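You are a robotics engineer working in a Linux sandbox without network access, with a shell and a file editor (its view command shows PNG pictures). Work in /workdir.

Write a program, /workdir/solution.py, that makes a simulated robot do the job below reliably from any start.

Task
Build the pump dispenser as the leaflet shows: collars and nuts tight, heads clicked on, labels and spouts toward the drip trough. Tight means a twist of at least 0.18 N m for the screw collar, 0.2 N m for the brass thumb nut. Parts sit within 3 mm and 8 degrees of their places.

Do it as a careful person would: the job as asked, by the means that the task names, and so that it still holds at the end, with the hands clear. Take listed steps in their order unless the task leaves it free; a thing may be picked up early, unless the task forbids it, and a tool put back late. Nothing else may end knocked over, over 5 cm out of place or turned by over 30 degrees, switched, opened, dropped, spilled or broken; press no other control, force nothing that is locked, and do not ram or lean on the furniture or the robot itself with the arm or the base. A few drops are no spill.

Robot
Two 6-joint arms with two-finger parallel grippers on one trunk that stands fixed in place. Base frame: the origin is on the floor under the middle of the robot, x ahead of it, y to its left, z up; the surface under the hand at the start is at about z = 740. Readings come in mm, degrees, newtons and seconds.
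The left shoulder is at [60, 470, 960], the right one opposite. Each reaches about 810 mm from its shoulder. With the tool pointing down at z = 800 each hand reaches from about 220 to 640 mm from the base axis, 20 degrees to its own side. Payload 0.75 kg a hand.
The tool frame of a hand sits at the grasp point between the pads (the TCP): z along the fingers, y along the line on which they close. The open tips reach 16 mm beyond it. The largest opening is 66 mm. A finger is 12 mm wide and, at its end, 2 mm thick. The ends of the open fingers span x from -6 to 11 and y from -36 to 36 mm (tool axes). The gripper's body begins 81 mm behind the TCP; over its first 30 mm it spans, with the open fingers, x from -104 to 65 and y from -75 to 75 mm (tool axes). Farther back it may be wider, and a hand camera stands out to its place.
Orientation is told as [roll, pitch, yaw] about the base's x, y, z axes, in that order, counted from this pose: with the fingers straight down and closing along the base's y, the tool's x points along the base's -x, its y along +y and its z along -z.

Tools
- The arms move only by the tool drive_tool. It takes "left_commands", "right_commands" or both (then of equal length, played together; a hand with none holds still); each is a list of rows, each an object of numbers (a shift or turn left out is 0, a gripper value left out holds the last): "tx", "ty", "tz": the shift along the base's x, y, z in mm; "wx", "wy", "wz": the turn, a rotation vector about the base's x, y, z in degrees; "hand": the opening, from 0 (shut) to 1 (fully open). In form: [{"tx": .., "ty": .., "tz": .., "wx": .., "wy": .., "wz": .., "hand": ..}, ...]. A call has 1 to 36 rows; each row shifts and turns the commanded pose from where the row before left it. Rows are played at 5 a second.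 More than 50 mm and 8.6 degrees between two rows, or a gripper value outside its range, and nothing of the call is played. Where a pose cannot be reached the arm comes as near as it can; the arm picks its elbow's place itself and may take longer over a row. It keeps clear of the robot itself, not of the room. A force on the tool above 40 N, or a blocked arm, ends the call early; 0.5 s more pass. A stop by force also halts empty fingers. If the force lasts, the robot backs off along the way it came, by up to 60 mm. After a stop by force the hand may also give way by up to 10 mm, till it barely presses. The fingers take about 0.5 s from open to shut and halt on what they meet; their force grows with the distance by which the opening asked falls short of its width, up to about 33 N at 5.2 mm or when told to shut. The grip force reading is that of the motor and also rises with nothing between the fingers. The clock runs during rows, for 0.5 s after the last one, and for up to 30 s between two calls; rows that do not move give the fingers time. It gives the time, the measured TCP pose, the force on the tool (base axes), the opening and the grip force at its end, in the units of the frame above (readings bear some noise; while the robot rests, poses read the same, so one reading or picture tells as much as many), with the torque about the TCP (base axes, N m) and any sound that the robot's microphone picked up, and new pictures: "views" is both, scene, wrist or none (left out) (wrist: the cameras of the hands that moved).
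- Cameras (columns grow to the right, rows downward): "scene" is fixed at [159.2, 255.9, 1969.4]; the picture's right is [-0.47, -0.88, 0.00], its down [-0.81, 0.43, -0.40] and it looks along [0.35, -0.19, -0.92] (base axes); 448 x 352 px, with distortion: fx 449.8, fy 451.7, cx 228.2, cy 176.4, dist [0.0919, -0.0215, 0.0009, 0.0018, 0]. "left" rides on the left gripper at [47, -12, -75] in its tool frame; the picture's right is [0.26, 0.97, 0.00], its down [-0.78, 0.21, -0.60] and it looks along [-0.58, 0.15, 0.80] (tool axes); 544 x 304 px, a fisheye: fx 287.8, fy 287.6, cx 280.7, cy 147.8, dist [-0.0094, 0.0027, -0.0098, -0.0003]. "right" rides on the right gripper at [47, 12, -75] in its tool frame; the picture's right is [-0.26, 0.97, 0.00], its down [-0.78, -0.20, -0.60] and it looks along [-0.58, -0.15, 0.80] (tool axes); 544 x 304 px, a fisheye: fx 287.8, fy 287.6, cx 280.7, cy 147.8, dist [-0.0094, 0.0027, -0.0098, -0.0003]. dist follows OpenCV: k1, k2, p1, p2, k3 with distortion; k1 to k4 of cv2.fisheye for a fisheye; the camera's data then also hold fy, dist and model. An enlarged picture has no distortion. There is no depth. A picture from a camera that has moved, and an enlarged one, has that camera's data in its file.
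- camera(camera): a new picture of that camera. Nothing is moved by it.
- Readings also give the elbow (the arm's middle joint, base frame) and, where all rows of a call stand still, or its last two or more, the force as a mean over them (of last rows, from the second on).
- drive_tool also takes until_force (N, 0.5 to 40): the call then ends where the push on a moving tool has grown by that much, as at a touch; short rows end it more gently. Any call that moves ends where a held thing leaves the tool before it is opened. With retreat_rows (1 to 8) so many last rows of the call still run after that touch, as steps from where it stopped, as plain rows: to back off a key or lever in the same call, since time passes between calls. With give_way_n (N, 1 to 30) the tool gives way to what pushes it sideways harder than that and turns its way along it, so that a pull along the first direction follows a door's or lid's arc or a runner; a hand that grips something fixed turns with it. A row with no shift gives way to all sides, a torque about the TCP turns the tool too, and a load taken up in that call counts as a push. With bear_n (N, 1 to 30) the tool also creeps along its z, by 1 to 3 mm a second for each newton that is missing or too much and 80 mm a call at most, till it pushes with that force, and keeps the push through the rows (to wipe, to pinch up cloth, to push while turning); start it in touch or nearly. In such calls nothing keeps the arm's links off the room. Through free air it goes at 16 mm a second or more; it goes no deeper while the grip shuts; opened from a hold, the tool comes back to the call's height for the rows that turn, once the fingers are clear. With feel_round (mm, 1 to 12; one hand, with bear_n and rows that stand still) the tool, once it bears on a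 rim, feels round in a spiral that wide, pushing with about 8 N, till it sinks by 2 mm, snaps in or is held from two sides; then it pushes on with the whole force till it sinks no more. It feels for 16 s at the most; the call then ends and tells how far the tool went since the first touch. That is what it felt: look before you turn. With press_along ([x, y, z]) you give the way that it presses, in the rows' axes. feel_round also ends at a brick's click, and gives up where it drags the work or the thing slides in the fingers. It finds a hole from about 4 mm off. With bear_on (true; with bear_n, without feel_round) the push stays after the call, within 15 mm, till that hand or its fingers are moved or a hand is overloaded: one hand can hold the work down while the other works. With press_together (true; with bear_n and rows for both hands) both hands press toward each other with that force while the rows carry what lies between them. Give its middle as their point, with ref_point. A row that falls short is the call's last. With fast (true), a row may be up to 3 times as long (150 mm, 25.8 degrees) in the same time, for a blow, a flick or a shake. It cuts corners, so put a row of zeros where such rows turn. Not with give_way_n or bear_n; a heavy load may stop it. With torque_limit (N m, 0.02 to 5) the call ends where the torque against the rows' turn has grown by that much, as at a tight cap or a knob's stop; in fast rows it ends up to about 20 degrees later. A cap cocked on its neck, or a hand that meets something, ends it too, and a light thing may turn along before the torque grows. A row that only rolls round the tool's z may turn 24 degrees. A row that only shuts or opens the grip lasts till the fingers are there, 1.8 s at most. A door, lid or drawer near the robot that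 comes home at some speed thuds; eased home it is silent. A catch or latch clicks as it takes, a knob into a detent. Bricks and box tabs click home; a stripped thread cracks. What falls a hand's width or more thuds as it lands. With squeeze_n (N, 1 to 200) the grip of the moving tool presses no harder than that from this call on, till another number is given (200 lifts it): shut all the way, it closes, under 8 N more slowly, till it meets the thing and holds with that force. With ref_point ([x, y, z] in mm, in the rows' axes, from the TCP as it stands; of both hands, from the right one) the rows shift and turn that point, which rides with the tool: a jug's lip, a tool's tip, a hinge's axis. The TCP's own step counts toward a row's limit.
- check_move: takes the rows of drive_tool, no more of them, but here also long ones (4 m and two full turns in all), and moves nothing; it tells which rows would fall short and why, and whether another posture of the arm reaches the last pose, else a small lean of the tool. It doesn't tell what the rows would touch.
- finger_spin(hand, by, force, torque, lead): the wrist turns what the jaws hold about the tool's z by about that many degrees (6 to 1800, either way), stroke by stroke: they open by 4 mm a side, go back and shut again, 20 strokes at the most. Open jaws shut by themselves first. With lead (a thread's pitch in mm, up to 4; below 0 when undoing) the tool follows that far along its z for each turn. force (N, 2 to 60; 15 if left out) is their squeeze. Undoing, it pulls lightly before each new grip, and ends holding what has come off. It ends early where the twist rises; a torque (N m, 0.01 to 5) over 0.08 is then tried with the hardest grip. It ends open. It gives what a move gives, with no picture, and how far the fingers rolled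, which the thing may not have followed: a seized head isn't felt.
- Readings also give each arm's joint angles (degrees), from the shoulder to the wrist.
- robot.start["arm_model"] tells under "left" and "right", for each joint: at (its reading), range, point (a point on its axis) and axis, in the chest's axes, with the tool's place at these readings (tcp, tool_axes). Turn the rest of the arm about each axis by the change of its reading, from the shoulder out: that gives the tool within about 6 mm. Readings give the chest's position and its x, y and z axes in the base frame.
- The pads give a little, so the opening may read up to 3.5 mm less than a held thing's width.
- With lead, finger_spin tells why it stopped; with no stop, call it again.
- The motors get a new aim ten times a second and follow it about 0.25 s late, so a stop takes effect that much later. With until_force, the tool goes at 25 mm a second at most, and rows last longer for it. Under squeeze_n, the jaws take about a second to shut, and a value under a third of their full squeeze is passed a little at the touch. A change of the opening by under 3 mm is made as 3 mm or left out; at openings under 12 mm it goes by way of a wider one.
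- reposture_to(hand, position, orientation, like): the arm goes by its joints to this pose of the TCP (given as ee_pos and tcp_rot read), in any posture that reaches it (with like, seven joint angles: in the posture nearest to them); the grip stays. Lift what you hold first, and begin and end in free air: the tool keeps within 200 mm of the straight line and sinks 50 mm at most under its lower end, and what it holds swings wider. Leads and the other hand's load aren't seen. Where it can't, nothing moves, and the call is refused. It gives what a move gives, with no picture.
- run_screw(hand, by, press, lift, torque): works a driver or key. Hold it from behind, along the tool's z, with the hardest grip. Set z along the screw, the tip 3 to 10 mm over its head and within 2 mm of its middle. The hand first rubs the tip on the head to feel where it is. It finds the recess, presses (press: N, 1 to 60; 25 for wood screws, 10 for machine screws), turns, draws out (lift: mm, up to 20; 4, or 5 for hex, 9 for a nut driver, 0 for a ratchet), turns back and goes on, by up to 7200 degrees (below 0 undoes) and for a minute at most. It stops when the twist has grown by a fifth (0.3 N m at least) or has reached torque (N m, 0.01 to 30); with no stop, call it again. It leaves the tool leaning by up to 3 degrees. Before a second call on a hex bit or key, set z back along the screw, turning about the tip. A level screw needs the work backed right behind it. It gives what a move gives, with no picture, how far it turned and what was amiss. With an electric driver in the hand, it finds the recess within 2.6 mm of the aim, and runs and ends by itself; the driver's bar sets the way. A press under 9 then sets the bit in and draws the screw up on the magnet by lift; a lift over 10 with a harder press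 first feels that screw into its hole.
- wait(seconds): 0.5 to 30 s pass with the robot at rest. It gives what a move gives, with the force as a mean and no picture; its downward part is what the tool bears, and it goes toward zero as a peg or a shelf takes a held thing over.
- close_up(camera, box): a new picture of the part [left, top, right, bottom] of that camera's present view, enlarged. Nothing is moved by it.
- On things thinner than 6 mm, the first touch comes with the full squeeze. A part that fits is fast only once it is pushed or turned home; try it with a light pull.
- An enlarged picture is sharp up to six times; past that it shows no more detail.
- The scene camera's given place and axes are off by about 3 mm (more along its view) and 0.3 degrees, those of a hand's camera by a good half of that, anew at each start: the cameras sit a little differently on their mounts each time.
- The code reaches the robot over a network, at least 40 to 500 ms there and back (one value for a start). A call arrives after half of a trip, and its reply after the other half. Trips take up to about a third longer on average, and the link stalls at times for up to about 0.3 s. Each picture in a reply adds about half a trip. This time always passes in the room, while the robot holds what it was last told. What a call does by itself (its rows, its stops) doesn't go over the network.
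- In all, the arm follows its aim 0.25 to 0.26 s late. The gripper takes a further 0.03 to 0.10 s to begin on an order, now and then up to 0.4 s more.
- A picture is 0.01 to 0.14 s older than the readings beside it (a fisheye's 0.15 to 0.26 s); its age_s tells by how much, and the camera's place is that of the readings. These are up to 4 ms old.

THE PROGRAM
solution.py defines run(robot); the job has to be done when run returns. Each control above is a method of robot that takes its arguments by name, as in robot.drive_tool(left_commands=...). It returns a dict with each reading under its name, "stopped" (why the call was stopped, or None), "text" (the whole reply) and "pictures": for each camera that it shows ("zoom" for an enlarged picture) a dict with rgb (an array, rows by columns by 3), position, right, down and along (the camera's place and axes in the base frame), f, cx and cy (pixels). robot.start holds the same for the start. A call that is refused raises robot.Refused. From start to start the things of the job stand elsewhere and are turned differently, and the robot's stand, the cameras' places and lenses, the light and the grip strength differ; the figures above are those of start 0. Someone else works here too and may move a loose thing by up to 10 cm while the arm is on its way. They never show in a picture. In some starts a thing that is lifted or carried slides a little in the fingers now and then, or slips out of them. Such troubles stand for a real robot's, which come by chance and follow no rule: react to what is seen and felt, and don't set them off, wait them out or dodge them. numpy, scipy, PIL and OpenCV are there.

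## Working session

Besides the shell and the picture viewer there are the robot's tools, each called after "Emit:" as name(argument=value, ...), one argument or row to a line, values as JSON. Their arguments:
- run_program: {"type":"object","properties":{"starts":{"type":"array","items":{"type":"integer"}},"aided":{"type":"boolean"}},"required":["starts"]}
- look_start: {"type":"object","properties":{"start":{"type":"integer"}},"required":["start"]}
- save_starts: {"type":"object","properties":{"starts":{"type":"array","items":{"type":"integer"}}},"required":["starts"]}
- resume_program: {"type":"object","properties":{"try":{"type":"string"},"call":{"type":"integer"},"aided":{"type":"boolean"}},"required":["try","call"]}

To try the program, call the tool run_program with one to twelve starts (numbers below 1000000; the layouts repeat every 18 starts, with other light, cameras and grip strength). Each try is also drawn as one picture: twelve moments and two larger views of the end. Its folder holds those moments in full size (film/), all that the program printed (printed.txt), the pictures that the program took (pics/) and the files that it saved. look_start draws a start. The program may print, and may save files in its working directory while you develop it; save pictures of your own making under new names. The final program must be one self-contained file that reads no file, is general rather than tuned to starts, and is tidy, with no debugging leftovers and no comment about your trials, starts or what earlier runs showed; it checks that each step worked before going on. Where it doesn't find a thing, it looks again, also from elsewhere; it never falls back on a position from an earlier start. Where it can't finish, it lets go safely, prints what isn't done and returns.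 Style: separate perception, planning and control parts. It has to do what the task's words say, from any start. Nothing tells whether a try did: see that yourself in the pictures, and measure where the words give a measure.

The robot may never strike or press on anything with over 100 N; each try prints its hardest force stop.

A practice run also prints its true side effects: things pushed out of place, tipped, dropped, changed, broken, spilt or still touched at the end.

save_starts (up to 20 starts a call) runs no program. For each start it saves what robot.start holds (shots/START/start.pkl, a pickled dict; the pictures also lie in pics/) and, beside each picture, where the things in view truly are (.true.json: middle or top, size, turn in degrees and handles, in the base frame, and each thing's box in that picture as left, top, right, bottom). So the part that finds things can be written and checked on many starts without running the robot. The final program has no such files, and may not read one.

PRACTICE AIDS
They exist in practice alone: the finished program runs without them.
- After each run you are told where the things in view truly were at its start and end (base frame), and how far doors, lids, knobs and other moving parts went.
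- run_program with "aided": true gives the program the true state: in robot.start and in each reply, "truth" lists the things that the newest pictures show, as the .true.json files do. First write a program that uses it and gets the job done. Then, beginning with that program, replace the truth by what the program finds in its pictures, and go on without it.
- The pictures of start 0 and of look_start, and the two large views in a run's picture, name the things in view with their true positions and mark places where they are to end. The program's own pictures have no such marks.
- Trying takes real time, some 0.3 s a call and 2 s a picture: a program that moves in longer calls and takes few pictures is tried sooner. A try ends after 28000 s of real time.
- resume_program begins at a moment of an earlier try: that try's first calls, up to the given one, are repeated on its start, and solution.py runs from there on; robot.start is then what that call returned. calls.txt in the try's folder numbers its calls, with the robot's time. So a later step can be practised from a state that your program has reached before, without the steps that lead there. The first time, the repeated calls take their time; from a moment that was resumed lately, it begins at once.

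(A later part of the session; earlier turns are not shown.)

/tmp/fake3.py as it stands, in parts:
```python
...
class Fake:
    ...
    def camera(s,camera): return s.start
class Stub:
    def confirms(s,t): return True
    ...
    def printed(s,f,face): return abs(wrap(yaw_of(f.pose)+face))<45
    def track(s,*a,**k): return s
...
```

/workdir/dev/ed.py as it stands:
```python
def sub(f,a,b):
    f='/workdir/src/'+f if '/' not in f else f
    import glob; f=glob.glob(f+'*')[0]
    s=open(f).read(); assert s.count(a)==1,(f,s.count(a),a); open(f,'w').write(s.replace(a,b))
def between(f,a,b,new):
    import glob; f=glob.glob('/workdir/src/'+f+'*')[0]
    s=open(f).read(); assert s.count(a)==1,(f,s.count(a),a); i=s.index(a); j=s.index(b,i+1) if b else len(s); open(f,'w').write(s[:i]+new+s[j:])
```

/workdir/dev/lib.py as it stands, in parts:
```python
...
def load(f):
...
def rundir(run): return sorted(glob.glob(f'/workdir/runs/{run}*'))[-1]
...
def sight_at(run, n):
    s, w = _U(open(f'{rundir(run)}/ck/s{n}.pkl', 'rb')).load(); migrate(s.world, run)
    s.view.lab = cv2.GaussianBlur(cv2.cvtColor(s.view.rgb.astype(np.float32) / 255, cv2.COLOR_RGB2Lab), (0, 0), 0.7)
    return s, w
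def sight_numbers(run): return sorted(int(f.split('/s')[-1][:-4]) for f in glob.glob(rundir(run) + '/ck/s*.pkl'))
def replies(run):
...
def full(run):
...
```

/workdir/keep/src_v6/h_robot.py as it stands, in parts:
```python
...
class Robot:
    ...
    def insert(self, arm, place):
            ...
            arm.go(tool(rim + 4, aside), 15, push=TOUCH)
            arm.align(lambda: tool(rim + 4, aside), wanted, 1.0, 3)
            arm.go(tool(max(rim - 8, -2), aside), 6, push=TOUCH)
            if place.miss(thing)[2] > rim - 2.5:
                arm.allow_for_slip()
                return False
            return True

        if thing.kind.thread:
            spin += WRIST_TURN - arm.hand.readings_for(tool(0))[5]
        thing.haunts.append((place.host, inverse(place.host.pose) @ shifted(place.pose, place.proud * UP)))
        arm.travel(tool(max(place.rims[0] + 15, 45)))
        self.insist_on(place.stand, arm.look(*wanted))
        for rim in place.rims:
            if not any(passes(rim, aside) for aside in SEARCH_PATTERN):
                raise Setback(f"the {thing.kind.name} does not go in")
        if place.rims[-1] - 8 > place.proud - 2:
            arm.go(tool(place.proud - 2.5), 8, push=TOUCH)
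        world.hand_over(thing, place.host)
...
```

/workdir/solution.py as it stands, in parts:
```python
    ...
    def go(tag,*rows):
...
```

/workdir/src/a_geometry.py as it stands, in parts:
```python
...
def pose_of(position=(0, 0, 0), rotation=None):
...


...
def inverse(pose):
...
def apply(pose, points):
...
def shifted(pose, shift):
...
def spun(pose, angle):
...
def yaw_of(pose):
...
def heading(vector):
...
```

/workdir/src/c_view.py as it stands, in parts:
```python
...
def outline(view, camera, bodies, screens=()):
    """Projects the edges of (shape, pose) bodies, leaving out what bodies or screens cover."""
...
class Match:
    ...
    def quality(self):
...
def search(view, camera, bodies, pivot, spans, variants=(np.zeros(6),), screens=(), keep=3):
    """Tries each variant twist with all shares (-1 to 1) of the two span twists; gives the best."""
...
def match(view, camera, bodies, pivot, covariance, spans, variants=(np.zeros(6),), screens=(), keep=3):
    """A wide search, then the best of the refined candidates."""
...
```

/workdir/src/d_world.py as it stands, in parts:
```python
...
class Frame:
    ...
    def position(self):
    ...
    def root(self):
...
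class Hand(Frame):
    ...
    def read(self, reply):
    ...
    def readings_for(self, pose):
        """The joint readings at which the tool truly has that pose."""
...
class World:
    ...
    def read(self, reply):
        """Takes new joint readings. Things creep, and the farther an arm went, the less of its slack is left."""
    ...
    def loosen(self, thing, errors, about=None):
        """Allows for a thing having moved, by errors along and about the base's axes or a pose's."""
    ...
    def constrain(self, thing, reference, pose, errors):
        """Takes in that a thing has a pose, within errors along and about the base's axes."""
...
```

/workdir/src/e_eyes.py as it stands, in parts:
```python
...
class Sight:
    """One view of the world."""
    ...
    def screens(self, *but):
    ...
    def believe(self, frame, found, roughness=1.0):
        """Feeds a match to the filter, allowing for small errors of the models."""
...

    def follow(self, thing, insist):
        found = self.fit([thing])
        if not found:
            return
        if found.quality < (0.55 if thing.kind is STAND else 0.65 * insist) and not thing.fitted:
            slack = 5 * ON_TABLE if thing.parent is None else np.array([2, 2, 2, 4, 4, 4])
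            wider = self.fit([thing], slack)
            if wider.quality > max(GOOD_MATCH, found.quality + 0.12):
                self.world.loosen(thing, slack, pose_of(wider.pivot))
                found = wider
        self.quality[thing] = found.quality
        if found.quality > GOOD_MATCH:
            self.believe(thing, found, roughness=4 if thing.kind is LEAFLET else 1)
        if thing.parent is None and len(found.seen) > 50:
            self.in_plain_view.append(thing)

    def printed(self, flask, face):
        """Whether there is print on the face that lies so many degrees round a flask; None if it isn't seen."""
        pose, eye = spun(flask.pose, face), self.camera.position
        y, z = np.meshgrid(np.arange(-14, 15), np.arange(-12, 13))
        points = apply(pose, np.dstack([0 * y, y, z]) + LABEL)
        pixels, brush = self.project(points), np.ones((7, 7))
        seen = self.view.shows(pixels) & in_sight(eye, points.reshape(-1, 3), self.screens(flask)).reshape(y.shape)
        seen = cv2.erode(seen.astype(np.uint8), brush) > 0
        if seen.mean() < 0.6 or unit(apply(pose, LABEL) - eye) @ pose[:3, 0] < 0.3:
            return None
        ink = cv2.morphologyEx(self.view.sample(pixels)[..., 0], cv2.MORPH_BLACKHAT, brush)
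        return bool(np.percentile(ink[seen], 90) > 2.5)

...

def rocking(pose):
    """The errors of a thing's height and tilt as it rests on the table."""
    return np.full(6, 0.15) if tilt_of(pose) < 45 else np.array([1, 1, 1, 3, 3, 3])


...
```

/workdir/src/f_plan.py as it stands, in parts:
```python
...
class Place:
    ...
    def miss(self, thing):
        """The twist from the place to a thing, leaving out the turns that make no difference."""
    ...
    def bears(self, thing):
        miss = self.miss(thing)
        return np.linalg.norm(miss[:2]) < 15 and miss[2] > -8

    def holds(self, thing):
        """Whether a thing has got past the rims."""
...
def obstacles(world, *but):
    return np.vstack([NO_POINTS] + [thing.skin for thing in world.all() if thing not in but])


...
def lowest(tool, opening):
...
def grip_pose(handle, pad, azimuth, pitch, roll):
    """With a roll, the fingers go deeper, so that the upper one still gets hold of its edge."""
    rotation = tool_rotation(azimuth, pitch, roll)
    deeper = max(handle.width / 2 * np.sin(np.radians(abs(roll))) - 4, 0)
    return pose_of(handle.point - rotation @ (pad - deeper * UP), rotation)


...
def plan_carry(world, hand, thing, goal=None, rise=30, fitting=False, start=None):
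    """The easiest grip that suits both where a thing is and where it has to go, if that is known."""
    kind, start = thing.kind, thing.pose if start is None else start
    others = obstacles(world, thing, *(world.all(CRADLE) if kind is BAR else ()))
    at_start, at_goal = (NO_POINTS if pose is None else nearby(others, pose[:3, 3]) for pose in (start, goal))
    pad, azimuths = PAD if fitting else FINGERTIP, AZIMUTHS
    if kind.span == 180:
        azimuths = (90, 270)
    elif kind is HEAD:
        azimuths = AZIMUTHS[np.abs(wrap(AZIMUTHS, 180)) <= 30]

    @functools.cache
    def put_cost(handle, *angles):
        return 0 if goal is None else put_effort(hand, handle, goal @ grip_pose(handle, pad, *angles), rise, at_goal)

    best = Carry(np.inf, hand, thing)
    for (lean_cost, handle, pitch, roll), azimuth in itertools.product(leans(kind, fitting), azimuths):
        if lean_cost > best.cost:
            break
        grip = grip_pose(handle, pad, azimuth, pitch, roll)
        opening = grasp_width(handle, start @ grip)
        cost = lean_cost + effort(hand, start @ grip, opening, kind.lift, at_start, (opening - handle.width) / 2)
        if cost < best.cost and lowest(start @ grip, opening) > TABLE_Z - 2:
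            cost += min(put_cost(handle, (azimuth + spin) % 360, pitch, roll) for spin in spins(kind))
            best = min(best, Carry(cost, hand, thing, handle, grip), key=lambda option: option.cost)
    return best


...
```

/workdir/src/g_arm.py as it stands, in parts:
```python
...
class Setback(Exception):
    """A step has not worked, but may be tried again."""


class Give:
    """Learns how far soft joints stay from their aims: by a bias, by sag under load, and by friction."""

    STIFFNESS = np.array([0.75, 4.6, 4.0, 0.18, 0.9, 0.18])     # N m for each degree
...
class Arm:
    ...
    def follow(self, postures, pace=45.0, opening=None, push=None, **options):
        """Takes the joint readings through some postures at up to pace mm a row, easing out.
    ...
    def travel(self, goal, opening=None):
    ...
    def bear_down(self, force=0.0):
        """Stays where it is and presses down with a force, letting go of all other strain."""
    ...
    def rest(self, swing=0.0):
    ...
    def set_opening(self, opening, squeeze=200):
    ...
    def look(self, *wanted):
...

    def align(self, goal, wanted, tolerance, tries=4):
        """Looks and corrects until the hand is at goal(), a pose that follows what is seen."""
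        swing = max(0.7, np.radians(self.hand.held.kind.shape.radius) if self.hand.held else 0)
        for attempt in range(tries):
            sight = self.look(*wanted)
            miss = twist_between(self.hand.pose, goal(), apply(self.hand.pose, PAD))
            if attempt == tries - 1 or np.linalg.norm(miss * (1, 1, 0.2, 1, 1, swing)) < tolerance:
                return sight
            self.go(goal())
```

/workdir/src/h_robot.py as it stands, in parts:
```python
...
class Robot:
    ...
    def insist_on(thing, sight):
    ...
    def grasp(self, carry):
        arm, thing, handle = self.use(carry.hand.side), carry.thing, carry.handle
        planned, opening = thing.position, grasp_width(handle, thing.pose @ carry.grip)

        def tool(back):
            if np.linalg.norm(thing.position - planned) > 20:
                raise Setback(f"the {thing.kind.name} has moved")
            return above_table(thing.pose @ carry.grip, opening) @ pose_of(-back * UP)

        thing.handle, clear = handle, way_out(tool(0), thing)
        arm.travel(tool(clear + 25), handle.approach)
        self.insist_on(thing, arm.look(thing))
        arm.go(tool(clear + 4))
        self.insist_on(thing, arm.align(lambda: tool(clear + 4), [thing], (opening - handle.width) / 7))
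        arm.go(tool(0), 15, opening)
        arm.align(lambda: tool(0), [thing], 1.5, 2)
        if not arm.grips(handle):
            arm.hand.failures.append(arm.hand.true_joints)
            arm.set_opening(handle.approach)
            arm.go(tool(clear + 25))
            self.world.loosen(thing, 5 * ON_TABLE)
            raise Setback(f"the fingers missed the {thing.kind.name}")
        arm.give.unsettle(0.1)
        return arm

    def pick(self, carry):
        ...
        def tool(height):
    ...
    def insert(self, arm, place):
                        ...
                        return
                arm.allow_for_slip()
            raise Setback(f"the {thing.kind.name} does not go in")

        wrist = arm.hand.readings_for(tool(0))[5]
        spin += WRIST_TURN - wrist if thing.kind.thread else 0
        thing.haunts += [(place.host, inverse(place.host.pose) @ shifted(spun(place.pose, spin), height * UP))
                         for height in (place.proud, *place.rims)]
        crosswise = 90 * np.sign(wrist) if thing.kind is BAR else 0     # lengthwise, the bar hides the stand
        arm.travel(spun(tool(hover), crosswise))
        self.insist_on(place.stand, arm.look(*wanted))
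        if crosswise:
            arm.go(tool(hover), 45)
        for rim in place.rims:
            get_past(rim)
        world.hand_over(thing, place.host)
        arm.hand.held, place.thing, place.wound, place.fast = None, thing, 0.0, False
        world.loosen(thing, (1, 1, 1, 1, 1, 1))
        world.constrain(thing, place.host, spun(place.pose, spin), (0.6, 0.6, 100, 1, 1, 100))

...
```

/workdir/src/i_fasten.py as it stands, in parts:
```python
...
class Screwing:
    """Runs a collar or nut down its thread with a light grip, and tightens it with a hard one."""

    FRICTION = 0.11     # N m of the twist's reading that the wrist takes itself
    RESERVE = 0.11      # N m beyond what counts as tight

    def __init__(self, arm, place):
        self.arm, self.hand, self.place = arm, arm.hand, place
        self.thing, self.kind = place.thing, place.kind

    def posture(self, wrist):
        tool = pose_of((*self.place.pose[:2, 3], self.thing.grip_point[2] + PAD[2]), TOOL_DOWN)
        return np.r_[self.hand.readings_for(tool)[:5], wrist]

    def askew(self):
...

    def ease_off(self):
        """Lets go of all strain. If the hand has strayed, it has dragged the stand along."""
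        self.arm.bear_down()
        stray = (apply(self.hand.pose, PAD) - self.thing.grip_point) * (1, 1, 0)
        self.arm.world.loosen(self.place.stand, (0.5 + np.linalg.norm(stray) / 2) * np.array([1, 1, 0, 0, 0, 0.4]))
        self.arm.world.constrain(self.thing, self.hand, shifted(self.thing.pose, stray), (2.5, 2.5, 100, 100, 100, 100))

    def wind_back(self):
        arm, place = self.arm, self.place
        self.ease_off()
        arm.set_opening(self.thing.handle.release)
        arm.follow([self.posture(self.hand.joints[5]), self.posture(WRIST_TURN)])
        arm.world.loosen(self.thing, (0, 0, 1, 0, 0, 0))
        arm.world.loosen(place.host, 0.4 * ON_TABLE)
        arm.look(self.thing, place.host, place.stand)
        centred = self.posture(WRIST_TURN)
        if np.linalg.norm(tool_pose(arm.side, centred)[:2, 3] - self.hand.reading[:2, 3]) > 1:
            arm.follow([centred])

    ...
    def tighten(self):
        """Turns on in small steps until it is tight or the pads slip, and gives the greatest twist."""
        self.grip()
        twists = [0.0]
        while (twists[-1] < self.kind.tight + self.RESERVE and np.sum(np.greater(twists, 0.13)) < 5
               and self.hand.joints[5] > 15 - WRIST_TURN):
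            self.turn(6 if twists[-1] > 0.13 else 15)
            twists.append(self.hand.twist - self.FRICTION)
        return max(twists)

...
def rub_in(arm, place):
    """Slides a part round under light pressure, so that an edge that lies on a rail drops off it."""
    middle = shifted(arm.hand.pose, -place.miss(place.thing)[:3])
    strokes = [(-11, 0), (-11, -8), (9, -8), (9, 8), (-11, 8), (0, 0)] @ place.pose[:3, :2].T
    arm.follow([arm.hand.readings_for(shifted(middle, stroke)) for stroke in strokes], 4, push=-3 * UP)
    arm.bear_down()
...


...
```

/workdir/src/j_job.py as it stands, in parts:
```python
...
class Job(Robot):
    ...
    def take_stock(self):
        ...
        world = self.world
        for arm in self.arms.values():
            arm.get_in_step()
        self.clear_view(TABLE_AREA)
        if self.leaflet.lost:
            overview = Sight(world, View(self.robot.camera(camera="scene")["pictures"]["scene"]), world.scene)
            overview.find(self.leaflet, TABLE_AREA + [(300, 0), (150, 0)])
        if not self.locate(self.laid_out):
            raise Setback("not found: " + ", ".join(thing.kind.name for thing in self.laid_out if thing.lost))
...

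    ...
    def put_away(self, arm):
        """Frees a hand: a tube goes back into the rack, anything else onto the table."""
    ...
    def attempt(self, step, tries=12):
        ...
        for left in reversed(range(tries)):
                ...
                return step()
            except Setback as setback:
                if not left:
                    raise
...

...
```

```bash
cd /workdir && nproc && cat > dev/t20.py <<'E'
exec(open('/workdir/dev/lib.py').read())
import re
from multiprocessing import Pool
def job(run):
    out=[]
    ns=[int(l.split()[0]) for l in open(rundir(run)+'/log.txt') if re.search(r'look \S+s\s+(troug|bar) ',l)]
    for n in ns:
        try: s,w=sight_at(run,n)
        except Exception as e: continue
        t=w[0]; rec=[]
        old=Sight.fit
        def f(self,things,slack=np.zeros(6)):
            r=old(self,things,slack)
            if things==[t] and r: rec.append(r)
            return r
        Sight.fit=f; s.track(*w); Sight.fit=old
        r=[x for x in rec if x.quality==s.quality.get(t)]
        if not r: continue
        r=r[-1]; ends=np.abs(t.kind.shape.tangents[r.seen.index][:,1])<0.7
        out.append((run,n,t.kind.name[-6:],'held' if isinstance(t.parent,Hand) else 'fit' if t.parent else 'free',r.quality,len(r.seen),ends.sum(),r.agreement[ends].mean() if ends.any() else -1))
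    return out
if __name__=='__main__':
    runs=[os.path.basename(r) for r in sorted(glob.glob('/workdir/runs/03[2347]_*'))]
    with Pool(4) as p: R=sum(p.map(job,runs,1),[])
    pickle.dump(R,open('/tmp/t20.pkl','wb'))
E
time OMP_NUM_THREADS=1 python dev/t20.py; python - <<'E'
import pickle,numpy as np
R=pickle.load(open('/tmp/t20.pkl','rb'))
for k in sorted({(r[2],r[3]) for r in R}):
    a=np.array([r[4:] for r in R if (r[2],r[3])==k and r[4]>.5]); print(k,len(a),'q',np.percentile(a[:,0],(2,10,50)).round(2),'nends',np.percentile(a[:,2],(2,10,50)),'ends',np.percentile(a[a[:,2]>5,3],(2,5,10,25,50)).round(2))
for r in R:
    if r[4]>.5 and r[6]>5 and r[7]<.45: print(r[0][2:],*r[1:4],f'{r[4]:.2f} {r[5]} {r[6]} {r[7]:.2f}',end=' | ')
E
```

```text
2multiprocessing.pool.RemoteTraceback: 
"""
Traceback (most recent call last):
  File "/workdir/dev/t20.py", line 16, in job
    Sight.fit=f; s.track(*w); Sight.fit=old
                 ~~~~~~~^^^^
  File "/workdir/src/e_eyes.py", line 71, in track
    self.follow(thing, thing in wanted)
    ~~~~~~~~~~~^^^^^^^^^^^^^^^^^^^^^^^^
  File "/workdir/src/e_eyes.py", line 110, in follow
    self.in_plain_view.append(thing)
    ^^^^^^^^^^^^^^^^^^
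AttributeError: 'Sight' object has no attribute 'in_plain_view'
"""

The above exception was the direct cause of the following exception:

Traceback (most recent call last):
  File "/workdir/dev/t20.py", line 24, in <module>
    with Pool(4) as p: R=sum(p.map(job,runs,1),[])
                             ~~~~~^^^^^^^^^^^^
AttributeError: 'Sight' object has no attribute 'in_plain_view'

real	2m31.047s
user	4m43.359s
sys	0m7.488s
Traceback (most recent call last):
  File "<stdin>", line 2, in <module>
FileNotFoundError: [Errno 2] No such file or directory: '/tmp/t20.pkl'
```

```bash
cd /workdir && sed -i 's/    s.view.lab = cv2.Gauss/    s.in_plain_view = []\n    s.view.lab = cv2.Gauss/' dev/lib.py && sed -i 's/Pool(4)/Pool(2)/' dev/t20.py && time OMP_NUM_THREADS=1 python dev/t20.py; cat > /tmp/s20.py <<'E'
import pickle,numpy as np
R=pickle.load(open('/tmp/t20.pkl','rb'))
for k in sorted({(r[2],r[3]) for r in R}):
    a=np.array([r[4:] for r in R if (r[2],r[3])==k and r[4]>.5]); print(k,len(a),'q',np.percentile(a[:,0],(2,10,50)).round(2),'nends',np.percentile(a[:,2],(2,10,50)),'ends',np.percentile(a[a[:,2]>5,3],(2,5,10,25,50)).round(2))
for r in R:
    if r[4]>.5 and r[6]>5 and r[7]<.45: print(r[0][2:],*r[1:4],f'{r[4]:.2f} {r[5]} {r[6]} {r[7]:.2f}',end=' | ')
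E
python /tmp/s20.py
```

```text
('ng bar', 'fit') 20 q [0.9  0.9  0.94] nends [40. 40. 42.] ends [0.86 0.86 0.88 0.88 0.94]
('ng bar', 'free') 194 q [0.76 0.82 0.95] nends [35.16 58.   59.  ] ends [0.82 0.86 0.91 0.95 0.97]
('ng bar', 'held') 117 q [0.83 0.89 0.93] nends [42.72 58.   58.  ] ends [0.86 0.88 0.89 0.92 0.95]
('trough', 'fit') 93 q [0.71 0.8  0.92] nends [20. 20. 22.] ends [0.43 0.53 0.74 0.91 0.95]
('trough', 'free') 214 q [0.82 0.94 0.96] nends [20. 20. 20.] ends [0.76 0.93 0.94 0.94 0.95]
('trough', 'held') 146 q [0.73 0.83 0.93] nends [20. 20. 20.] ends [0.71 0.92 0.93 0.95 0.96]
4_start63 106 trough fit 0.70 127 24 0.43 | 4_start64 640 ng bar held 0.50 62 6 0.14 | 7_start98 94 trough free 0.78 130 22 0.18 | 7_start98 96 trough free 0.74 134 20 0.10 | 7_start98 98 trough free 0.74 133 20 0.10 | 7_start98 102 trough held 0.59 108 20 0.11 | 7_start98 104 trough held 0.66 107 20 0.12 | 7_start98 110 trough fit 0.85 191 30 0.43 | 7_start98 115 trough fit 0.71 174 29 0.40 | 
real	2m46.473s
user	5m4.386s
sys	0m7.141s
```

```bash
cd /workdir && cat > dev/t21.py <<'E'
exec(open('/workdir/dev/lib.py').read())
import re
from multiprocessing import Pool
def job(run):
    out=[]
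    L=open(rundir(run)+'/log.txt').read().split('\n'); ns=[]; k=0
    for l in L:
        if 'INSERT' in l: k=2
        elif k and re.search(r'look \S+s .* stand ',l): ns.append((int(l.split()[0]),k,float(re.search(r' stand (\S+)',l)[1]))); k-=1
    for n,k,q in ns:
        s,w=sight_at(run,n); t=w[0]; st=w[1]
        if st.kind is not STAND or not isinstance(t.parent,Hand): continue
        seen=outline(s.view,s.camera.pose,[st.body],s.screens(st))
        load=[o for o in s.world.all() if o.root is st and o is not st]
        m=len(outline(s.view,s.camera.pose,[o.body for o in load],s.screens(*load))) if load else 0
        P=inverse(st.pose)@t.parent.pose
        out.append((run,n,k,t.kind.name.split()[-1],round(P[1,3]),round(heading(-P[:3,0])),len(seen),m,q))
    return out
if __name__=='__main__':
    print(len(STAND.shape.points)/16-12)
    runs=[os.path.basename(r) for r in sorted(glob.glob('/workdir/runs/03[2347]_*'))]
    with Pool(2) as p: R=sum(p.map(job,runs,1),[])
    pickle.dump(R,open('/tmp/t21.pkl','wb'))
E
time OMP_NUM_THREADS=1 python dev/t21.py; cat > /tmp/s21.py <<'E'
import pickle,numpy as np,collections
R=pickle.load(open('/tmp/t21.pkl','rb'))
D=collections.defaultdict(lambda: collections.defaultdict(list))
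for r in R:
    if r[2]==2: D[r[3],int(np.sign(round(r[4]/60)))][int(round(r[5]/45)*45)%360].append(r[6:])
for k in sorted(D):
    print(k,' '.join(f"{a}:n{len(v)} {min(x[0] for x in v)}/{min(x[1] for x in v)}" for a,v in sorted(D[k].items())))
E
python /tmp/s21.py
```

```text
127.0
('bar', 0) 0:n20 324/459
('collar', -1) 90:n9 213/429 135:n15 257/357
('collar', 0) 90:n6 148/332 135:n17 235/363 180:n1 438/679
('collar', 1) 90:n4 102/295 135:n19 165/315 180:n1 426/922
('flask', -1) 270:n23 91/50 315:n2 215/67
('flask', 0) 0:n15 461/239 270:n2 155/35 315:n9 383/127
('flask', 1) 45:n3 116/68 90:n12 98/36 270:n23 243/35
('head', -1) 0:n4 127/845 45:n1 380/677 180:n3 57/428 225:n8 88/350 315:n2 41/514
('head', 0) 0:n4 41/716 180:n1 129/985 225:n2 250/462 315:n11 160/558
('head', 1) 0:n5 58/625 180:n1 400/937 225:n1 449/509 315:n12 332/710
('nut', -1) 90:n10 274/212 135:n10 304/178
('nut', 1) 90:n3 55/90 135:n16 61/146 180:n1 452/852
('trough', 0) 90:n3 104/0 270:n26 282/0
('tube', -1) 0:n2 348/476 45:n4 360/312 90:n1 453/615 180:n7 273/270 225:n9 249/368 315:n1 271/246
('tube', 0) 0:n5 389/649 45:n1 403/422 90:n1 440/612 225:n11 296/420 270:n1 304/456 315:n6 362/510
('tube', 1) 0:n4 265/349 45:n1 428/460 225:n7 343/289 270:n6 394/339 315:n7 564/541
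real	0m10.426s
user	0m14.867s
sys	0m1.201s
```

```bash
cd /workdir && dev/lg 037_start58 426 440 230; echo; dev/inc 037_start55 | cut -c1-260; echo; dev/inc 037_start50 | cut -c1-260
```

```text
 426   710   look 0.1s  shamp 0.79 d0.2/0.1 | con72
 427   712   move l 13 err [ 0.2  0.4  0.6  0.  -0.  -0.2]  
 428   712   look 0.1s  shamp 0.77 d0.1/0.0 | con76
 429   714   opening 0 200 22.6 33.2
 430   715   move l 26 err [ 0.  -0.4  0.8 -0.1 -0.3  0. ]  
 430   715 INSERT shamp ck
 431   720   move l 338 err [-1.2 -3.6  2.2 -0.  -0.3 -0.2]  
 432   720   look 0.7s  shamp 0.79 d0.6/0.3 stand -1.00 d0.3/0.2 | rac82 bod80 tub61
 432   720 SETBACK the stand is not where it was
 432   720 GAVE UP
 433   724   move l 20 err [ 4.6  0.3 23.3 -0.9 -1.8  0.6]  
 434   724   look 0.1s  shamp 0.73 d7.5/4.3 | rac56 bod89 tub66
 435   727   > drive_tool  stopped in row 8 (left hand): the force on the tool passed its limit at 52 N (the readings are from after the stop); the commanded pose is now the measured one
 435   727 SETBACK the left arm stopped: stopped in row 8 (left hand): the force on the tool passed its limit at 52 N (the readings are from after the stop); the commanded pose is now the measured one
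 436   730   move l 186 err [ 6.6 -5.9  1.1 -0.7 -0.3 -0.3]  
 438   734   move l 216 err [ 2.4 -2.2 -8.1 -0.2  0.9 -0.3]  
 438   734 END left [ 0.3 -0.1  0.2 -0.5 -2.4  2.6  0.   0.  -0.  -2.9  0.6 -0. ] right [-1.   0.  -0.4  1.6  0.5 -2.9  0.   0.  -0.3  0.   0.  -0. ]

  77   134   > drive_tool {'squeeze_n': 200} stopped in row 1 (left hand): the force on the tool passed its limit at 40 N (the readings are from after
  77   134 SETBACK the left arm stopped: stopped in row 1 (left hand): the force on the tool passed its limit at 40 N (the readings are from after the
  85   148 DONE troug [ 0.3  1.3 -0.6 -1.   0.1  0. ]
  87   152 PICK left shamp [335. 187. 740.] cost 0.4 tilt 0
  96   166 INSERT shamp ck
--
 645  1119   > drive_tool  stopped in row 6 (left hand): the held thing left the tool; the commanded pose is now the measured one
 645  1119 SETBACK the left arm stopped: stopped in row 6 (left hand): the held thing left the tool; the commanded pose is now the measured one
 672  1157 DONE nut [ 0.5 -0.4  0.2  2.1  1.3  0. ]
 672  1157 PICK left nut [328.  81. 740.] cost 1.9 tilt 0
 681  1172 INSERT nut ck

  82   138 SETBACK the stand is not where it was
  84   142   find stand 0.79 [457. 199. 740.] -31 0
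  90   151 SETDOWN [325.3 269.8] 
  90   151 PICK left troug [325. 270. 740.] cost 5.4 tilt 0
```

```bash
cd /workdir && dev/lg 037_start55 72 80 200; echo; dev/lg 037_start50 81 82 200; rm -f view/a.png; dev/ov 037_start58 2 600 432 434; cat > /tmp/a.py <<'E'
exec(open('/workdir/dev/lib.py').read())
R=full('037_start58')
for n in (431,433,435,436): print(n,R[n][3]['left_ee_pos'],R[n][3]['left_ft_force'],R[n][3]['left_joint angles'],len(R[n][2]['left_commands']))
s,w=sight_at('037_start58',434)
for t in s.world.all():
    if np.linalg.norm(t.position[:2]-w[0].position[:2])<170: print(t.kind.name,t.position,yaw_of(t.pose))
print([ (t.kind.name) for t in s.world.things if t.lost])
E
python /tmp/a.py
```

```text
  72   123   move l 38 touch err [ 0.3 -1.1 -0.6  0.   0.1 -0. ] [-0.6, 0.1, 2.1] tw 0.02
  72   123   miss [ 0.3 -1.1  8.4  0.   0.1  0. ] 
  73   123   look 0.1s  troug 0.93 d0.4/0.2 stand 0.81 d0.5/0.1 | 
  73   123   miss [ 0.6 -0.3  8.4 -0.1  0.3 -0. ] 
  74   125   move l 9 touch err [ 0.8 -1.   1.9 -0.2  0.2  0. ] [1.9, -0.7, 4.2] tw -0.07
  74   125   miss [ 0.6 -1.  -0.1 -0.1  0.2  0. ] 
  74   125 FINISH troug ck [ 0.1 -0.2 -0. ]
  74   125   miss [ 0.1 -0.2 -0.  -0.1  0.1  0. ] 
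  75   132   move l 1 touch err [ 0.1  0.5 -0.3  0.1  0.4 -0. ] [-6.1, 5.5, 4.6] tw -0.12
  76   133   move l 1 touch err [-0.4 -0.   0.9  0.1  0.3 -0. ] [-3.0, 3.0, 0.7] tw -0.00
  77   134   > drive_tool {'squeeze_n': 200} stopped in row 1 (left hand): the force on the tool passed its limit at 40 N (the readings are from after the stop); the commanded pose is now the measured
  77   134 SETBACK the left arm stopped: stopped in row 1 (left hand): the force on the tool passed its limit at 40 N (the readings are from after the stop); the commanded pose is now the measured one
  77   134   miss [ 0.1 -0.2 -0.  -0.1  0.1  0. ] 
  77   134   miss [ 0.1 -0.2 -0.  -0.1  0.1  0. ] 
  78   134   look 0.8s  troug 0.80 d1.1/0.4 stand 0.84 d0.2/0.1 | 
  78   134   miss [ 0.3  0.7  0.  -0.4 -0.2 -0.1] 
  79   138   move l 263 err [ 4.5 -6.8 12.5 -1.2 -1.1  0.1]  

  81   138   move l 150 err [ 1.  -1.4 -0.2 -0.  -0.1  0.6]  
  82   138   look 0.4s  troug 0.94 d1.3/0.5 stand -1.00 d0.5/0.1 | rac74
  82   138 SETBACK the stand is not where it was
  82   138 RECOVER ck ['stand']
431 [487.8, 197.8, 913.5] [0.6, 0.5, 2.7] [32.3, 34.8, 0.0, 66.6, 0.4, 80.6, 64.7] 20
433 [493.7, 195.4, 893.8] [-0.6, 1.2, 24.1] [32.4, 35.7, 0.0, 68.9, -0.2, 75.6, 65.6] 13
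435 [492.5, 197.9, 892.6] [-7.5, 4.2, -0.8] [32.9, 33.7, 0.0, 72.6, -1.9, 71.7, 67.6] 10
436 [382.8, 259.6, 1029.8] [7.0, -5.3, 2.3] [32.7, 6.2, 0.0, 88.1, 0.8, 87.2, 64.7] 12
shampoo flask [503.15 188.58 781.67] -39.750630612749255
dip tube [574.57 311.53 848.77] -12.923762726733065
['stand']
```

View /workdir/view/a.png

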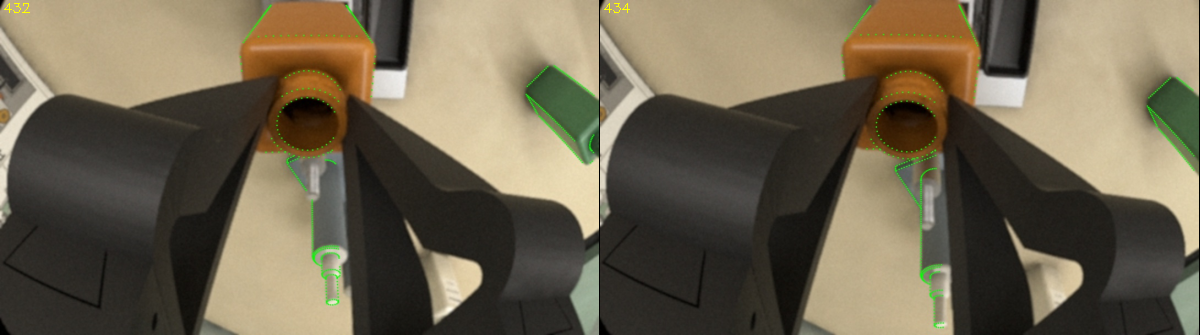

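```bash
cd /workdir && cat > /tmp/e.py <<'E'
exec(open('/workdir/dev/ed.py').read())
# 1 ends of long things
between('e','    def follow(self, thing, insist):','    def printed(','''    def follow(self, thing, insist):
        found = self.fit([thing])
        if not found:
            return
        if grade(thing, found) < (0.55 if thing.kind is STAND else 0.65 * insist) and not thing.fitted:
            slack = 5 * ON_TABLE if thing.parent is None else np.array([2, 2, 2, 4, 4, 4])
            wider = self.fit([thing], slack)
            if grade(thing, wider) > max(GOOD_MATCH, grade(thing, found) + 0.12):
                self.world.loosen(thing, slack, pose_of(wider.pivot))
                found = wider
        self.quality[thing] = grade(thing, found)
        if self.quality[thing] > GOOD_MATCH:
            self.believe(thing, found, roughness=4 if thing.kind is LEAFLET else 1)
        if thing.parent is None and len(found.seen) > 50:
            self.in_plain_view.append(thing)

''')
sub('e','def rocking(pose):','''def grade(thing, found):
    """The quality of a thing's match. A long thing's sides still match after it has slid, so its ends have to."""
    shape = thing.kind.shape
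    ends = found.agreement[np.abs(shape.tangents[found.seen.index, 1]) < 0.7]
    return min(found.quality, ends.mean() + 0.05) if shape.radius > 80 and len(ends) > 8 else found.quality


def rocking(pose):''')
# 2 letting go after screwing
between('i','    def ease_off(self):','        arm.world.loosen(self.thing, (0, 0, 1','''    def let_go(self):
        """Eases off, opens, and turns on a little, since a pad that has slipped may be caught in the ribs."""
        arm, wrist = self.arm, self.hand.joints[5]
        arm.bear_down()
        stray = (apply(self.hand.pose, PAD) - self.thing.grip_point) * (1, 1, 0)    # it has dragged the stand along
        arm.world.loosen(self.place.stand, (0.5 + np.linalg.norm(stray) / 2) * np.array([1, 1, 0, 0, 0, 0.4]))
        arm.world.constrain(self.thing, self.hand, shifted(self.thing.pose, stray), (2.5, 2.5, 100, 100, 100, 100))
        arm.set_opening(self.thing.handle.release)
        arm.follow([self.posture(wrist), self.posture(max(wrist - self.OVERRUN, -WRIST_TURN))])

    def wind_back(self):
        arm, place = self.arm, self.place
        self.let_go()
        arm.follow([self.posture(WRIST_TURN)])
''')
sub('i','''    RESERVE = 0.11      # N m beyond what counts as tight
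''','''    RESERVE = 0.11      # N m beyond what counts as tight
    OVERRUN = 25.0      # degrees that the open fingers turn on
''')
sub('i','self.hand.joints[5] > 15 - WRIST_TURN','self.hand.joints[5] > 15 + self.OVERRUN - WRIST_TURN')
sub('i','''        self.ease_off()
        return max''','''        self.let_go()
        return max''')
sub('i','(-11, 8), (0, 0)]','(-11, 8), (-2, 0)]')
# 3 rolled grips
sub('f','np.sin(np.radians(abs(roll))) - 4, 0)','np.sin(np.radians(abs(roll))) - 2, 0)')
sub('f','lowest(start @ grip, opening) > TABLE_Z - 2:','lowest(start @ grip, opening) > TABLE_Z - 2 - abs(roll) / 12:')
sub('g','def align(self, goal, wanted, tolerance, tries=4):','def align(self, goal, wanted, tolerance, tries=4, height_weight=0.2):')
sub('g','miss * (1, 1, 0.2, 1, 1, swing)','miss * (1, 1, height_weight, 1, 1, swing)')
sub('h','arm.align(lambda: tool(0), [thing], 1.5, 2)','arm.align(lambda: tool(0), [thing], 1.5, 3, height_weight=0.7)')
# 4 seats
sub('f','''        miss = self.miss(thing)
        return np.linalg.norm(np.r_[miss[:2], max(miss[2], 0)] / self.leeway) < 1 and np.linalg.norm(miss[3:]) < 6
''','''        miss = self.miss(thing)
        square = abs(miss[5]) < 5 and (self.fast or np.linalg.norm(miss[3:5]) < 6)
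        return square and np.linalg.norm(np.r_[miss[:2], max(miss[2], 0)] / self.leeway) < 1
''')
# 5 the stand hidden by the load
between('h','        crosswise = 90 * np.sign(wrist)','        for rim in place.rims:','''        for crosswise in (0, 90 * np.sign(arm.hand.readings_for(tool(0))[5]))[thing.kind is BAR:]:
            arm.travel(spun(tool(hover), crosswise))        # a part may hide the stand unless it is held crosswise
            sight = arm.look(*wanted)
            if sight.confirms(place.stand) or place.stand in sight.quality:
                break
        self.insist_on(place.stand, sight)
        if crosswise:
            arm.go(tool(hover), 45)
''')
sub('f','''    return np.vstack([NO_POINTS] + [thing.skin for thing in world.all() if thing not in but])
''','''    """Points on all known things, and on the stand and the rack where they were last seen."""
    things = [thing for thing in world.things if thing.known or thing.root.kind in (STAND, RACK)]
    return np.vstack([NO_POINTS] + [thing.skin for thing in things if thing not in but])
''')
sub('j','''        for arm in self.arms.values():
            with contextlib.suppress(Setback):
                if arm.hand.held:
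                    self.put_away(arm)
            with contextlib.suppress(Setback):
                arm.rest()
''','''        for _, arm in itertools.product(range(3), self.arms.values()):
            with contextlib.suppress(*MISHAPS):
                if arm.hand.held:
                    self.put_away(arm)
            with contextlib.suppress(*MISHAPS):
                arm.rest()
''')
sub('j','            except Setback as setback:\n                if not left','            except MISHAPS as setback:\n                if not left')
sub('j','    except Setback as setback:\n        print(f"Giving','    except MISHAPS as setback:\n        print(f"Giving')
sub('g','''may be tried again."""

''','''may be tried again."""


MISHAPS = (Setback, ValueError)     # the latter from a picture or a pose that leaves nothing to compute with

''')
E
python /tmp/e.py; grep -n "sign(wrist)\|wrist = " src/h_robot.py; grep -n "root" src/*.py | head -30
```

```text
215:        wrist = arm.hand.readings_for(tool(0))[5]
src/a_geometry.py:264:            root = np.sqrt(np.maximum(gap, 0))
src/a_geometry.py:266:            enter = np.maximum((-b - root) / a, np.minimum(foot, top))
src/a_geometry.py:267:            leave = np.minimum((-b + root) / a, np.maximum(foot, top))
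src/c_view.py:250:    root = np.linalg.cholesky(covariance)
src/c_view.py:251:    _, spread, directions = np.linalg.svd(edge_slopes(view, camera, seen, pivot) @ root, full_matrices=False)
src/c_view.py:252:    spread, directions = spread / np.sqrt(len(seen)), directions @ root.T
src/d_world.py:24:    def root(self):
src/d_world.py:25:        return self.parent.root if self.parent else self
src/e_eyes.py:35:        return np.median([quality for other, quality in self.quality.items() if thing in (other, other.root)] or 0)
src/e_eyes.py:62:        standing = [thing for thing in self.world.all() if not isinstance(thing.root, Hand)]
src/e_eyes.py:164:        load = [other for other in self.world.things if other is thing or (other.root is thing and not other.lost)]
src/f_plan.py:96:    things = [thing for thing in world.things if thing.known or thing.root.kind in (STAND, RACK)]
src/f_plan.py:453:    fixtures = obstacles(world, *[thing for thing in world.all() if thing.loose or thing.root is stand])
src/h_robot.py:71:            thing.lost, thing.root.lost = True, not sight.confirms(thing.root)
```

```bash
cd /workdir && cat > /tmp/e.py <<'E'
exec(open('/workdir/dev/ed.py').read())
sub('h','''        wrist = arm.hand.readings_for(tool(0))[5]
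        spin += WRIST_TURN - wrist if thing.kind.thread else 0
''','''        if thing.kind.thread:
            spin += WRIST_TURN - arm.hand.readings_for(tool(0))[5]
''')
E
python /tmp/e.py; cat > dev/t22.py <<'E'
exec(open('/workdir/dev/lib.py').read())
from multiprocessing import Pool
_g=grade; rec={}
def grade(t,f):
    r=_g(t,f)
    if t.kind.shape.radius>80 and r>=rec.get(t,(0,0))[1]: rec[t]=(f.quality,r)
    return r
def job(run):
    out=[]
    for n in sight_numbers(run)[::4]:
        s,w=sight_at(run,n); rec.clear(); s.track(*w)
        out+=[(run,n,t.kind.name,*v,t.lost) for t,v in rec.items()]
    return out
if __name__=='__main__':
    runs=[os.path.basename(r) for r in sorted(glob.glob('/workdir/runs/037_*'))]
    with Pool(2) as p: R=sum(p.map(job,runs,1),[])
    for k in sorted({r[2] for r in R}):
        a=np.array([r[3:5] for r in R if r[2]==k]); print(k,len(a),np.percentile(a[:,0]-a[:,1],(50,90,99)),np.percentile(a[:,1],(1,5,50)))
    for r in R:
        if r[3]>.5>r[4] or r[5]: print(r[0][4:],r[1],r[2][-6:],'%.2f %.2f'%r[3:5],'LOST'*int(r[5]),end=' | ')
E
time OMP_NUM_THREADS=1 python dev/t22.py
```

```text
drip trough 312 [0.   0.02 0.28] [0.33 0.52 0.83]
leaflet 163 [0.   0.   0.39] [0.49 0.75 0.94]
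locking bar 215 [0.   0.03 0.14] [0.55 0.63 0.87]
stand 415 [0.   0.01 0.1 ] [0.52 0.58 0.72]
tube rack 347 [0.   0.   0.16] [0.49 0.56 0.73]
start38 390 e rack 0.68 0.49  | start58 153 eaflet 0.90 0.24 LOST | start59 198 eaflet 0.85 0.39  | start59 840 trough 0.63 0.19  | start79 425 trough 0.63 0.49  | start79 730 trough 0.72 0.47  | start79 772 trough 0.79 0.43  | start98 102 trough 0.65 0.42  | start98 115 trough 0.71 0.45  | start98 188 trough 0.51 0.43  | start98 277 trough 0.53 0.42  | start98 473 trough 0.54 0.39  | start98 687 trough 0.52 0.29  | start98 714 trough 0.63 0.38  | start98 749 trough 0.60 0.32  | 
real	2m40.001s
user	5m0.455s
sys	0m7.071s
```

```bash
cd /workdir && cat > /tmp/e.py <<'E'
exec(open('/workdir/dev/ed.py').read())
between('e','def grade(thing, found):','def rocking','''def grade(thing, found):
    """The quality of a thing's match. A long thing's sides still match after it has slid, so its ends have to."""
    ends = found.agreement[np.abs(thing.kind.shape.tangents[found.seen.index, 1]) < 0.7]
    if thing.kind in (STAND, TROUGH, BAR) and len(ends) > 8:
        return min(found.quality, ends.mean() + 0.05)
    return found.quality


''')
E
python /tmp/e.py; cat > dev/drops.py <<'E'
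exec(open('/workdir/dev/lib.py').read())
import re
for r in sorted(glob.glob('/workdir/runs/'+sys.argv[1]+'_*')):
    run=os.path.basename(r); L=open(r+'/log.txt').read().split('\n'); R=None; pick=''
    for i,l in enumerate(L):
        if 'PICK' in l: pick=' '.join(l.split()[3:5]); t0=int(l.split()[1])
        if 'SETBACK' in l and ('left the tool' in l or 'slipped' in l):
            R=R or replies(run); n=int(l.split()[0]); side=pick.split()[0]
            f=next((x for x in L[i:i+40] if re.search(r'find \S+ 0\.|recall \S+ True|DONE|SETDOWN',x)),'')
            print(run,n,pick,R[n][side+'_ee_pos'],R[n][side+'_width'],'|',' '.join(f.split()[2:]))
E
python dev/drops.py '0[23][2357]'
```

```text
Traceback (most recent call last):
  File "/workdir/dev/drops.py", line 4, in <module>
    run=os.path.basename(r); L=open(r+'/log.txt').read().split('\n'); R=None; pick=''
                               ~~~~^^^^^^^^^^^^^^
FileNotFoundError: [Errno 2] No such file or directory: '/workdir/runs/025_start87/log.txt'
```

```bash
cd /workdir && python dev/drops.py '02[23]'; python dev/drops.py '03[237]'
```

```text
032_start41 723 left nut [493.3, 133.1, 893.3] 5.8 | recall nut True 0.72
033_start40 148 left condi [321.6, 256.1, 877.4] 0.0 | find condi 0.75 [360. 265. 762.] 165 90
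033_start40 212 left body [332.6, 389.1, 959.2] 0.0 | recall body True 0.71
033_start48 505 left colla [440.1, 142.8, 867.7] 0.3 | find colla 0.95 [579. 105. 740.] -104 0
037_start53 567 right nut [509.1, -339.8, 941.6] 0.0 | find nut 0.59 [ 490. -325. 753.] 138 90
037_start55 645 left nut [501.5, 309.3, 891.0] 0.0 | 
037_start66 697 left nut [469.2, 113.0, 898.9] 0.0 | 
037_start72 43 left condi [355.9, 407.0, 867.9] 0.0 | find condi 0.75 [314. 393. 762.] -56 90
037_start72 179 left condi [399.6, 399.0, 1033.4] 0.0 | find condi 0.72 [357. 469. 740.] 77 0
037_start82 600 right nut [410.3, -180.7, 930.4] 0.0 | find nut 0.55 [ 426. -270. 755.] 161 180
```

```bash
cd /workdir && dev/lg 037_start55 636 650 170 | grep -v "miss"; echo; dev/lg 037_start66 688 700 170 | grep -v miss;  echo; dev/lg 033_start48 498 505 170
```

```text
 636  1102   opening 0 200 24.4 24.0
 637  1104   move l 0 touch err [ 1.6 -1.1 -0.3 -0.2 -0.2  0.7] [12.4, -4.3, 0.5] tw 0.16
 638  1106   move l 1 touch err [ 1.2 -1.3 -0.4 -0.4 -0.5  0.3] [5.6, -2.8, -2.7] tw 0.09
 639  1108   move l 1 touch err [ 0.8 -1.6 -0.3 -0.4 -0.3  0.3] [-2.2, -0.5, 0.3] tw 0.15
 640  1109   move l 1 touch err [ 0.3 -2.1 -0.2 -0.7 -0.1  0.8] [-7.0, 0.7, -3.7] tw 0.36
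 641  1111   move l 1 touch err [-0.4 -3.4 -0.4 -0.6  0.   0.5] [-1.5, -0.8, -1.1] tw 0.25
 642  1113   move l 1 touch err [-1.4 -4.4 -0.5 -0.7  0.2  0. ] [-4.1, -1.6, 0.3] tw 0.19
 643  1115   move l 3 touch err [-3.8 -6.7 -0.5 -0.9  0.7 -0.1] [-7.3, -1.6, -0.5] tw 0.23
 644  1116   move l 1 touch err [-4.8 -7.6 -0.4 -0.9  0.8 -0.4] [-7.9, -1.9, 5.7] tw 0.07
 645  1119   > drive_tool  stopped in row 6 (left hand): the held thing left the tool; the commanded pose is now the measured one
 645  1119 SETBACK the left arm stopped: stopped in row 6 (left hand): the held thing left the tool; the commanded pose is now the measured one
 646  1120   opening 37 37.0 0.1
 647  1122   move l 36 err [ 6.5  1.3 10.3 -1.  -1.5  0.2]  
 648  1124   move l 142 err [ 6.6  1.2 13.6 -1.2 -1.8  0.1]  
 650  1127   move l 127 err [ 1.7  1.6  3.8 -0.6  0.2  0.2]  

 688  1292   move l 5 err [-0.3  0.4 -0.6  0.  -0.   0.5]  
 689  1293   opening 0 9 23.9 6.2
 690  1298   move l 3 touch err [ 1.  -0.4  0.8 -0.4 -0.1  0.3] [-7.1, 5.9, 1.5] tw 0.13
 691  1300   move l 0 touch err [ 0. -0. -0.  0.  0.  0.] [-7.7, 6.8, -4.5] tw 0.01
 692  1301   opening 37 36.7 0.0
 693  1305   move l 5 err [ 0.1  1.5 -2.3  0.3  0.1  0.3]  
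 694  1305   look 1.0s  nut 0.59 d0.3/0.3 stand 0.78 d0.6/0.3 | tro87 rac63 bar90 tub70 tub71
 695  1308   move l 4 err [ 1.1 -0.9  1.1 -0.1  0.1 -0.2]  
 696  1310   opening 0 9 23.8 5.8
 697  1313   > drive_tool {'fast': True} stopped in row 7 (left hand): the held thing left the tool; the commanded pose is now the measured one
 697  1313 SETBACK the left arm stopped: stopped in row 7 (left hand): the held thing left the tool; the commanded pose is now the measured one
 698  1315   opening 37 37.0 0.0
 699  1317   move l 36 err [ 3.4 -3.2 15.8 -1.5 -1.5 -0. ]  
 700  1320   move l 195 err [ 3.6 -3.  19.4 -1.8 -1.7 -0.2]  

 498   856   move l 2 touch err [-1.6 -0.2 -2.9  0.1  0.3  0.2] [6.2, -4.6, 0.5] tw 0.18
 499   857   move l 0 touch err [-0.   0.  -0.1 -0.  -0.  -0. ] [1.8, -1.5, 2.8] tw 0.04
 500   858   opening 39 38.6 0.0
 501   862   move l 3 err [-1.6  1.5 -3.1  0.2  0.3 -0.3]  
 502   862   look 1.1s  colla 0.38 d0.5/0.2 body 0.47 d0.7/0.2 stand 0.75 d0.4/0.2 | tro73 rac65 sha92 tub51 tub63 col76 col73
 503   865   move l 3 err [ 0.7 -0.2 -0.8 -0.1 -0.  -0. ]  
 503   865   miss [ 0.7 -0.2  0.4  0.  -0.  -0. ] 
 504   867   opening 0 23.8 8.9
 504   867   miss [ 0.7 -0.2  0.4  0.  -0.  -0. ] 
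 504   867   miss [ 0.7 -0.2  0.4  0.  -0.  -0. ] 
 505   870   > drive_tool {'fast': True} stopped in row 8 (left hand): the held thing left the tool; the commanded pose is now the measured one
 505   870 SETBACK the left arm stopped: stopped in row 8 (left hand): the held thing left the tool; the commanded pose is now the measured one
```

```bash
cd /workdir && for r in runs/03[37]_*; do grep -A3 "STEP 18" $r/log.txt | grep look | head -1 | cut -c18-190; done
```

```text
 0.8s  head 0.86 d0.7/0.3 head 0.86 d0.8/0.1 head 0.79 d0.9/0.5 | sta66 rac74 sha69 bod74 con58 bar83 lea96 nut82 nut68 col60 col55 col53
 0.8s  head 0.92 d1.1/0.4 head 0.90 d0.8/0.4 head 0.83 d0.4/0.6 | sta71 tro92 rac75 sha87 bod74 con84 bar91 tub58 nut77 nut73 col74 col57 col63
 0.8s  head 0.94 d0.6/0.2 head 0.89 d0.6/0.2 head 0.81 d0.8/0.1 | sta72 rac90 sha71 bod82 con75 bar93 nut72 nut79 col58 col62 col80
 0.8s  head 0.92 d1.5/0.3 head 0.90 d1.4/0.4 head 0.86 d0.7/0.3 | sta75 rac63 sha78 bod75 con70 bar88 lea96 nut69 nut72 col63 col72 col56
 0.7s  head 0.90 d0.6/0.4 head 0.88 d0.7/0.3 head 0.86 d0.4/0.2 | sta66 rac74 sha71 bod75 con62 bar87 lea98 nut71 nut66 col78 col60 col57
 0.8s  head 0.91 d1.2/0.3 head 0.90 d1.2/0.1 head 0.84 d1.2/0.1 | sta69 rac73 sha80 bod76 con79 bar90 lea96 nut75 nut81 col70 col54 col53
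 0.8s  head 0.91 d1.1/0.4 head 0.91 d1.1/0.2 head 0.87 d0.7/0.2 | sta69 rac74 sha67 bod78 con63 bar87 lea97 nut79 nut79 col67 col62 col52
 0.8s  head 0.88 d0.5/0.2 head 0.90 d0.5/0.2 head 0.85 d0.5/0.6 | sta71 rac75 sha72 bod77 con74 bar93 lea95 tub67 tub69 nut75 nut74 col60 col74 col54
 0.8s  head 0.87 d0.6/0.1 head 0.84 d0.6/0.3 head 0.85 d0.9/0.4 | sta59 tro90 rac70 sha65 bod69 con59 bar87 lea89 nut63 nut61 col43 col52 col62
 0.8s  head 0.92 d0.8/0.3 head 0.88 d1.0/0.3 head 0.84 d0.7/0.2 | sta70 rac64 sha77 bod72 con66 bar90 lea92 nut77 nut70 col56 col65 col48
 0.8s  head 0.80 d0.6/0.3 head 0.83 d0.7/0.1 head 0.83 d1.3/0.3 | sta65 rac76 sha68 bod71 con54 bar85 lea95 nut57 nut75 col57 col47 col71
 1.0s  head 0.89 d1.0/0.2 head 0.89 d1.0/0.2 head 0.86 d0.5/0.4 | sta67 rac72 sha74 bod74 con61 bar89 lea96 nut74 nut79 col46 col54 col55
```

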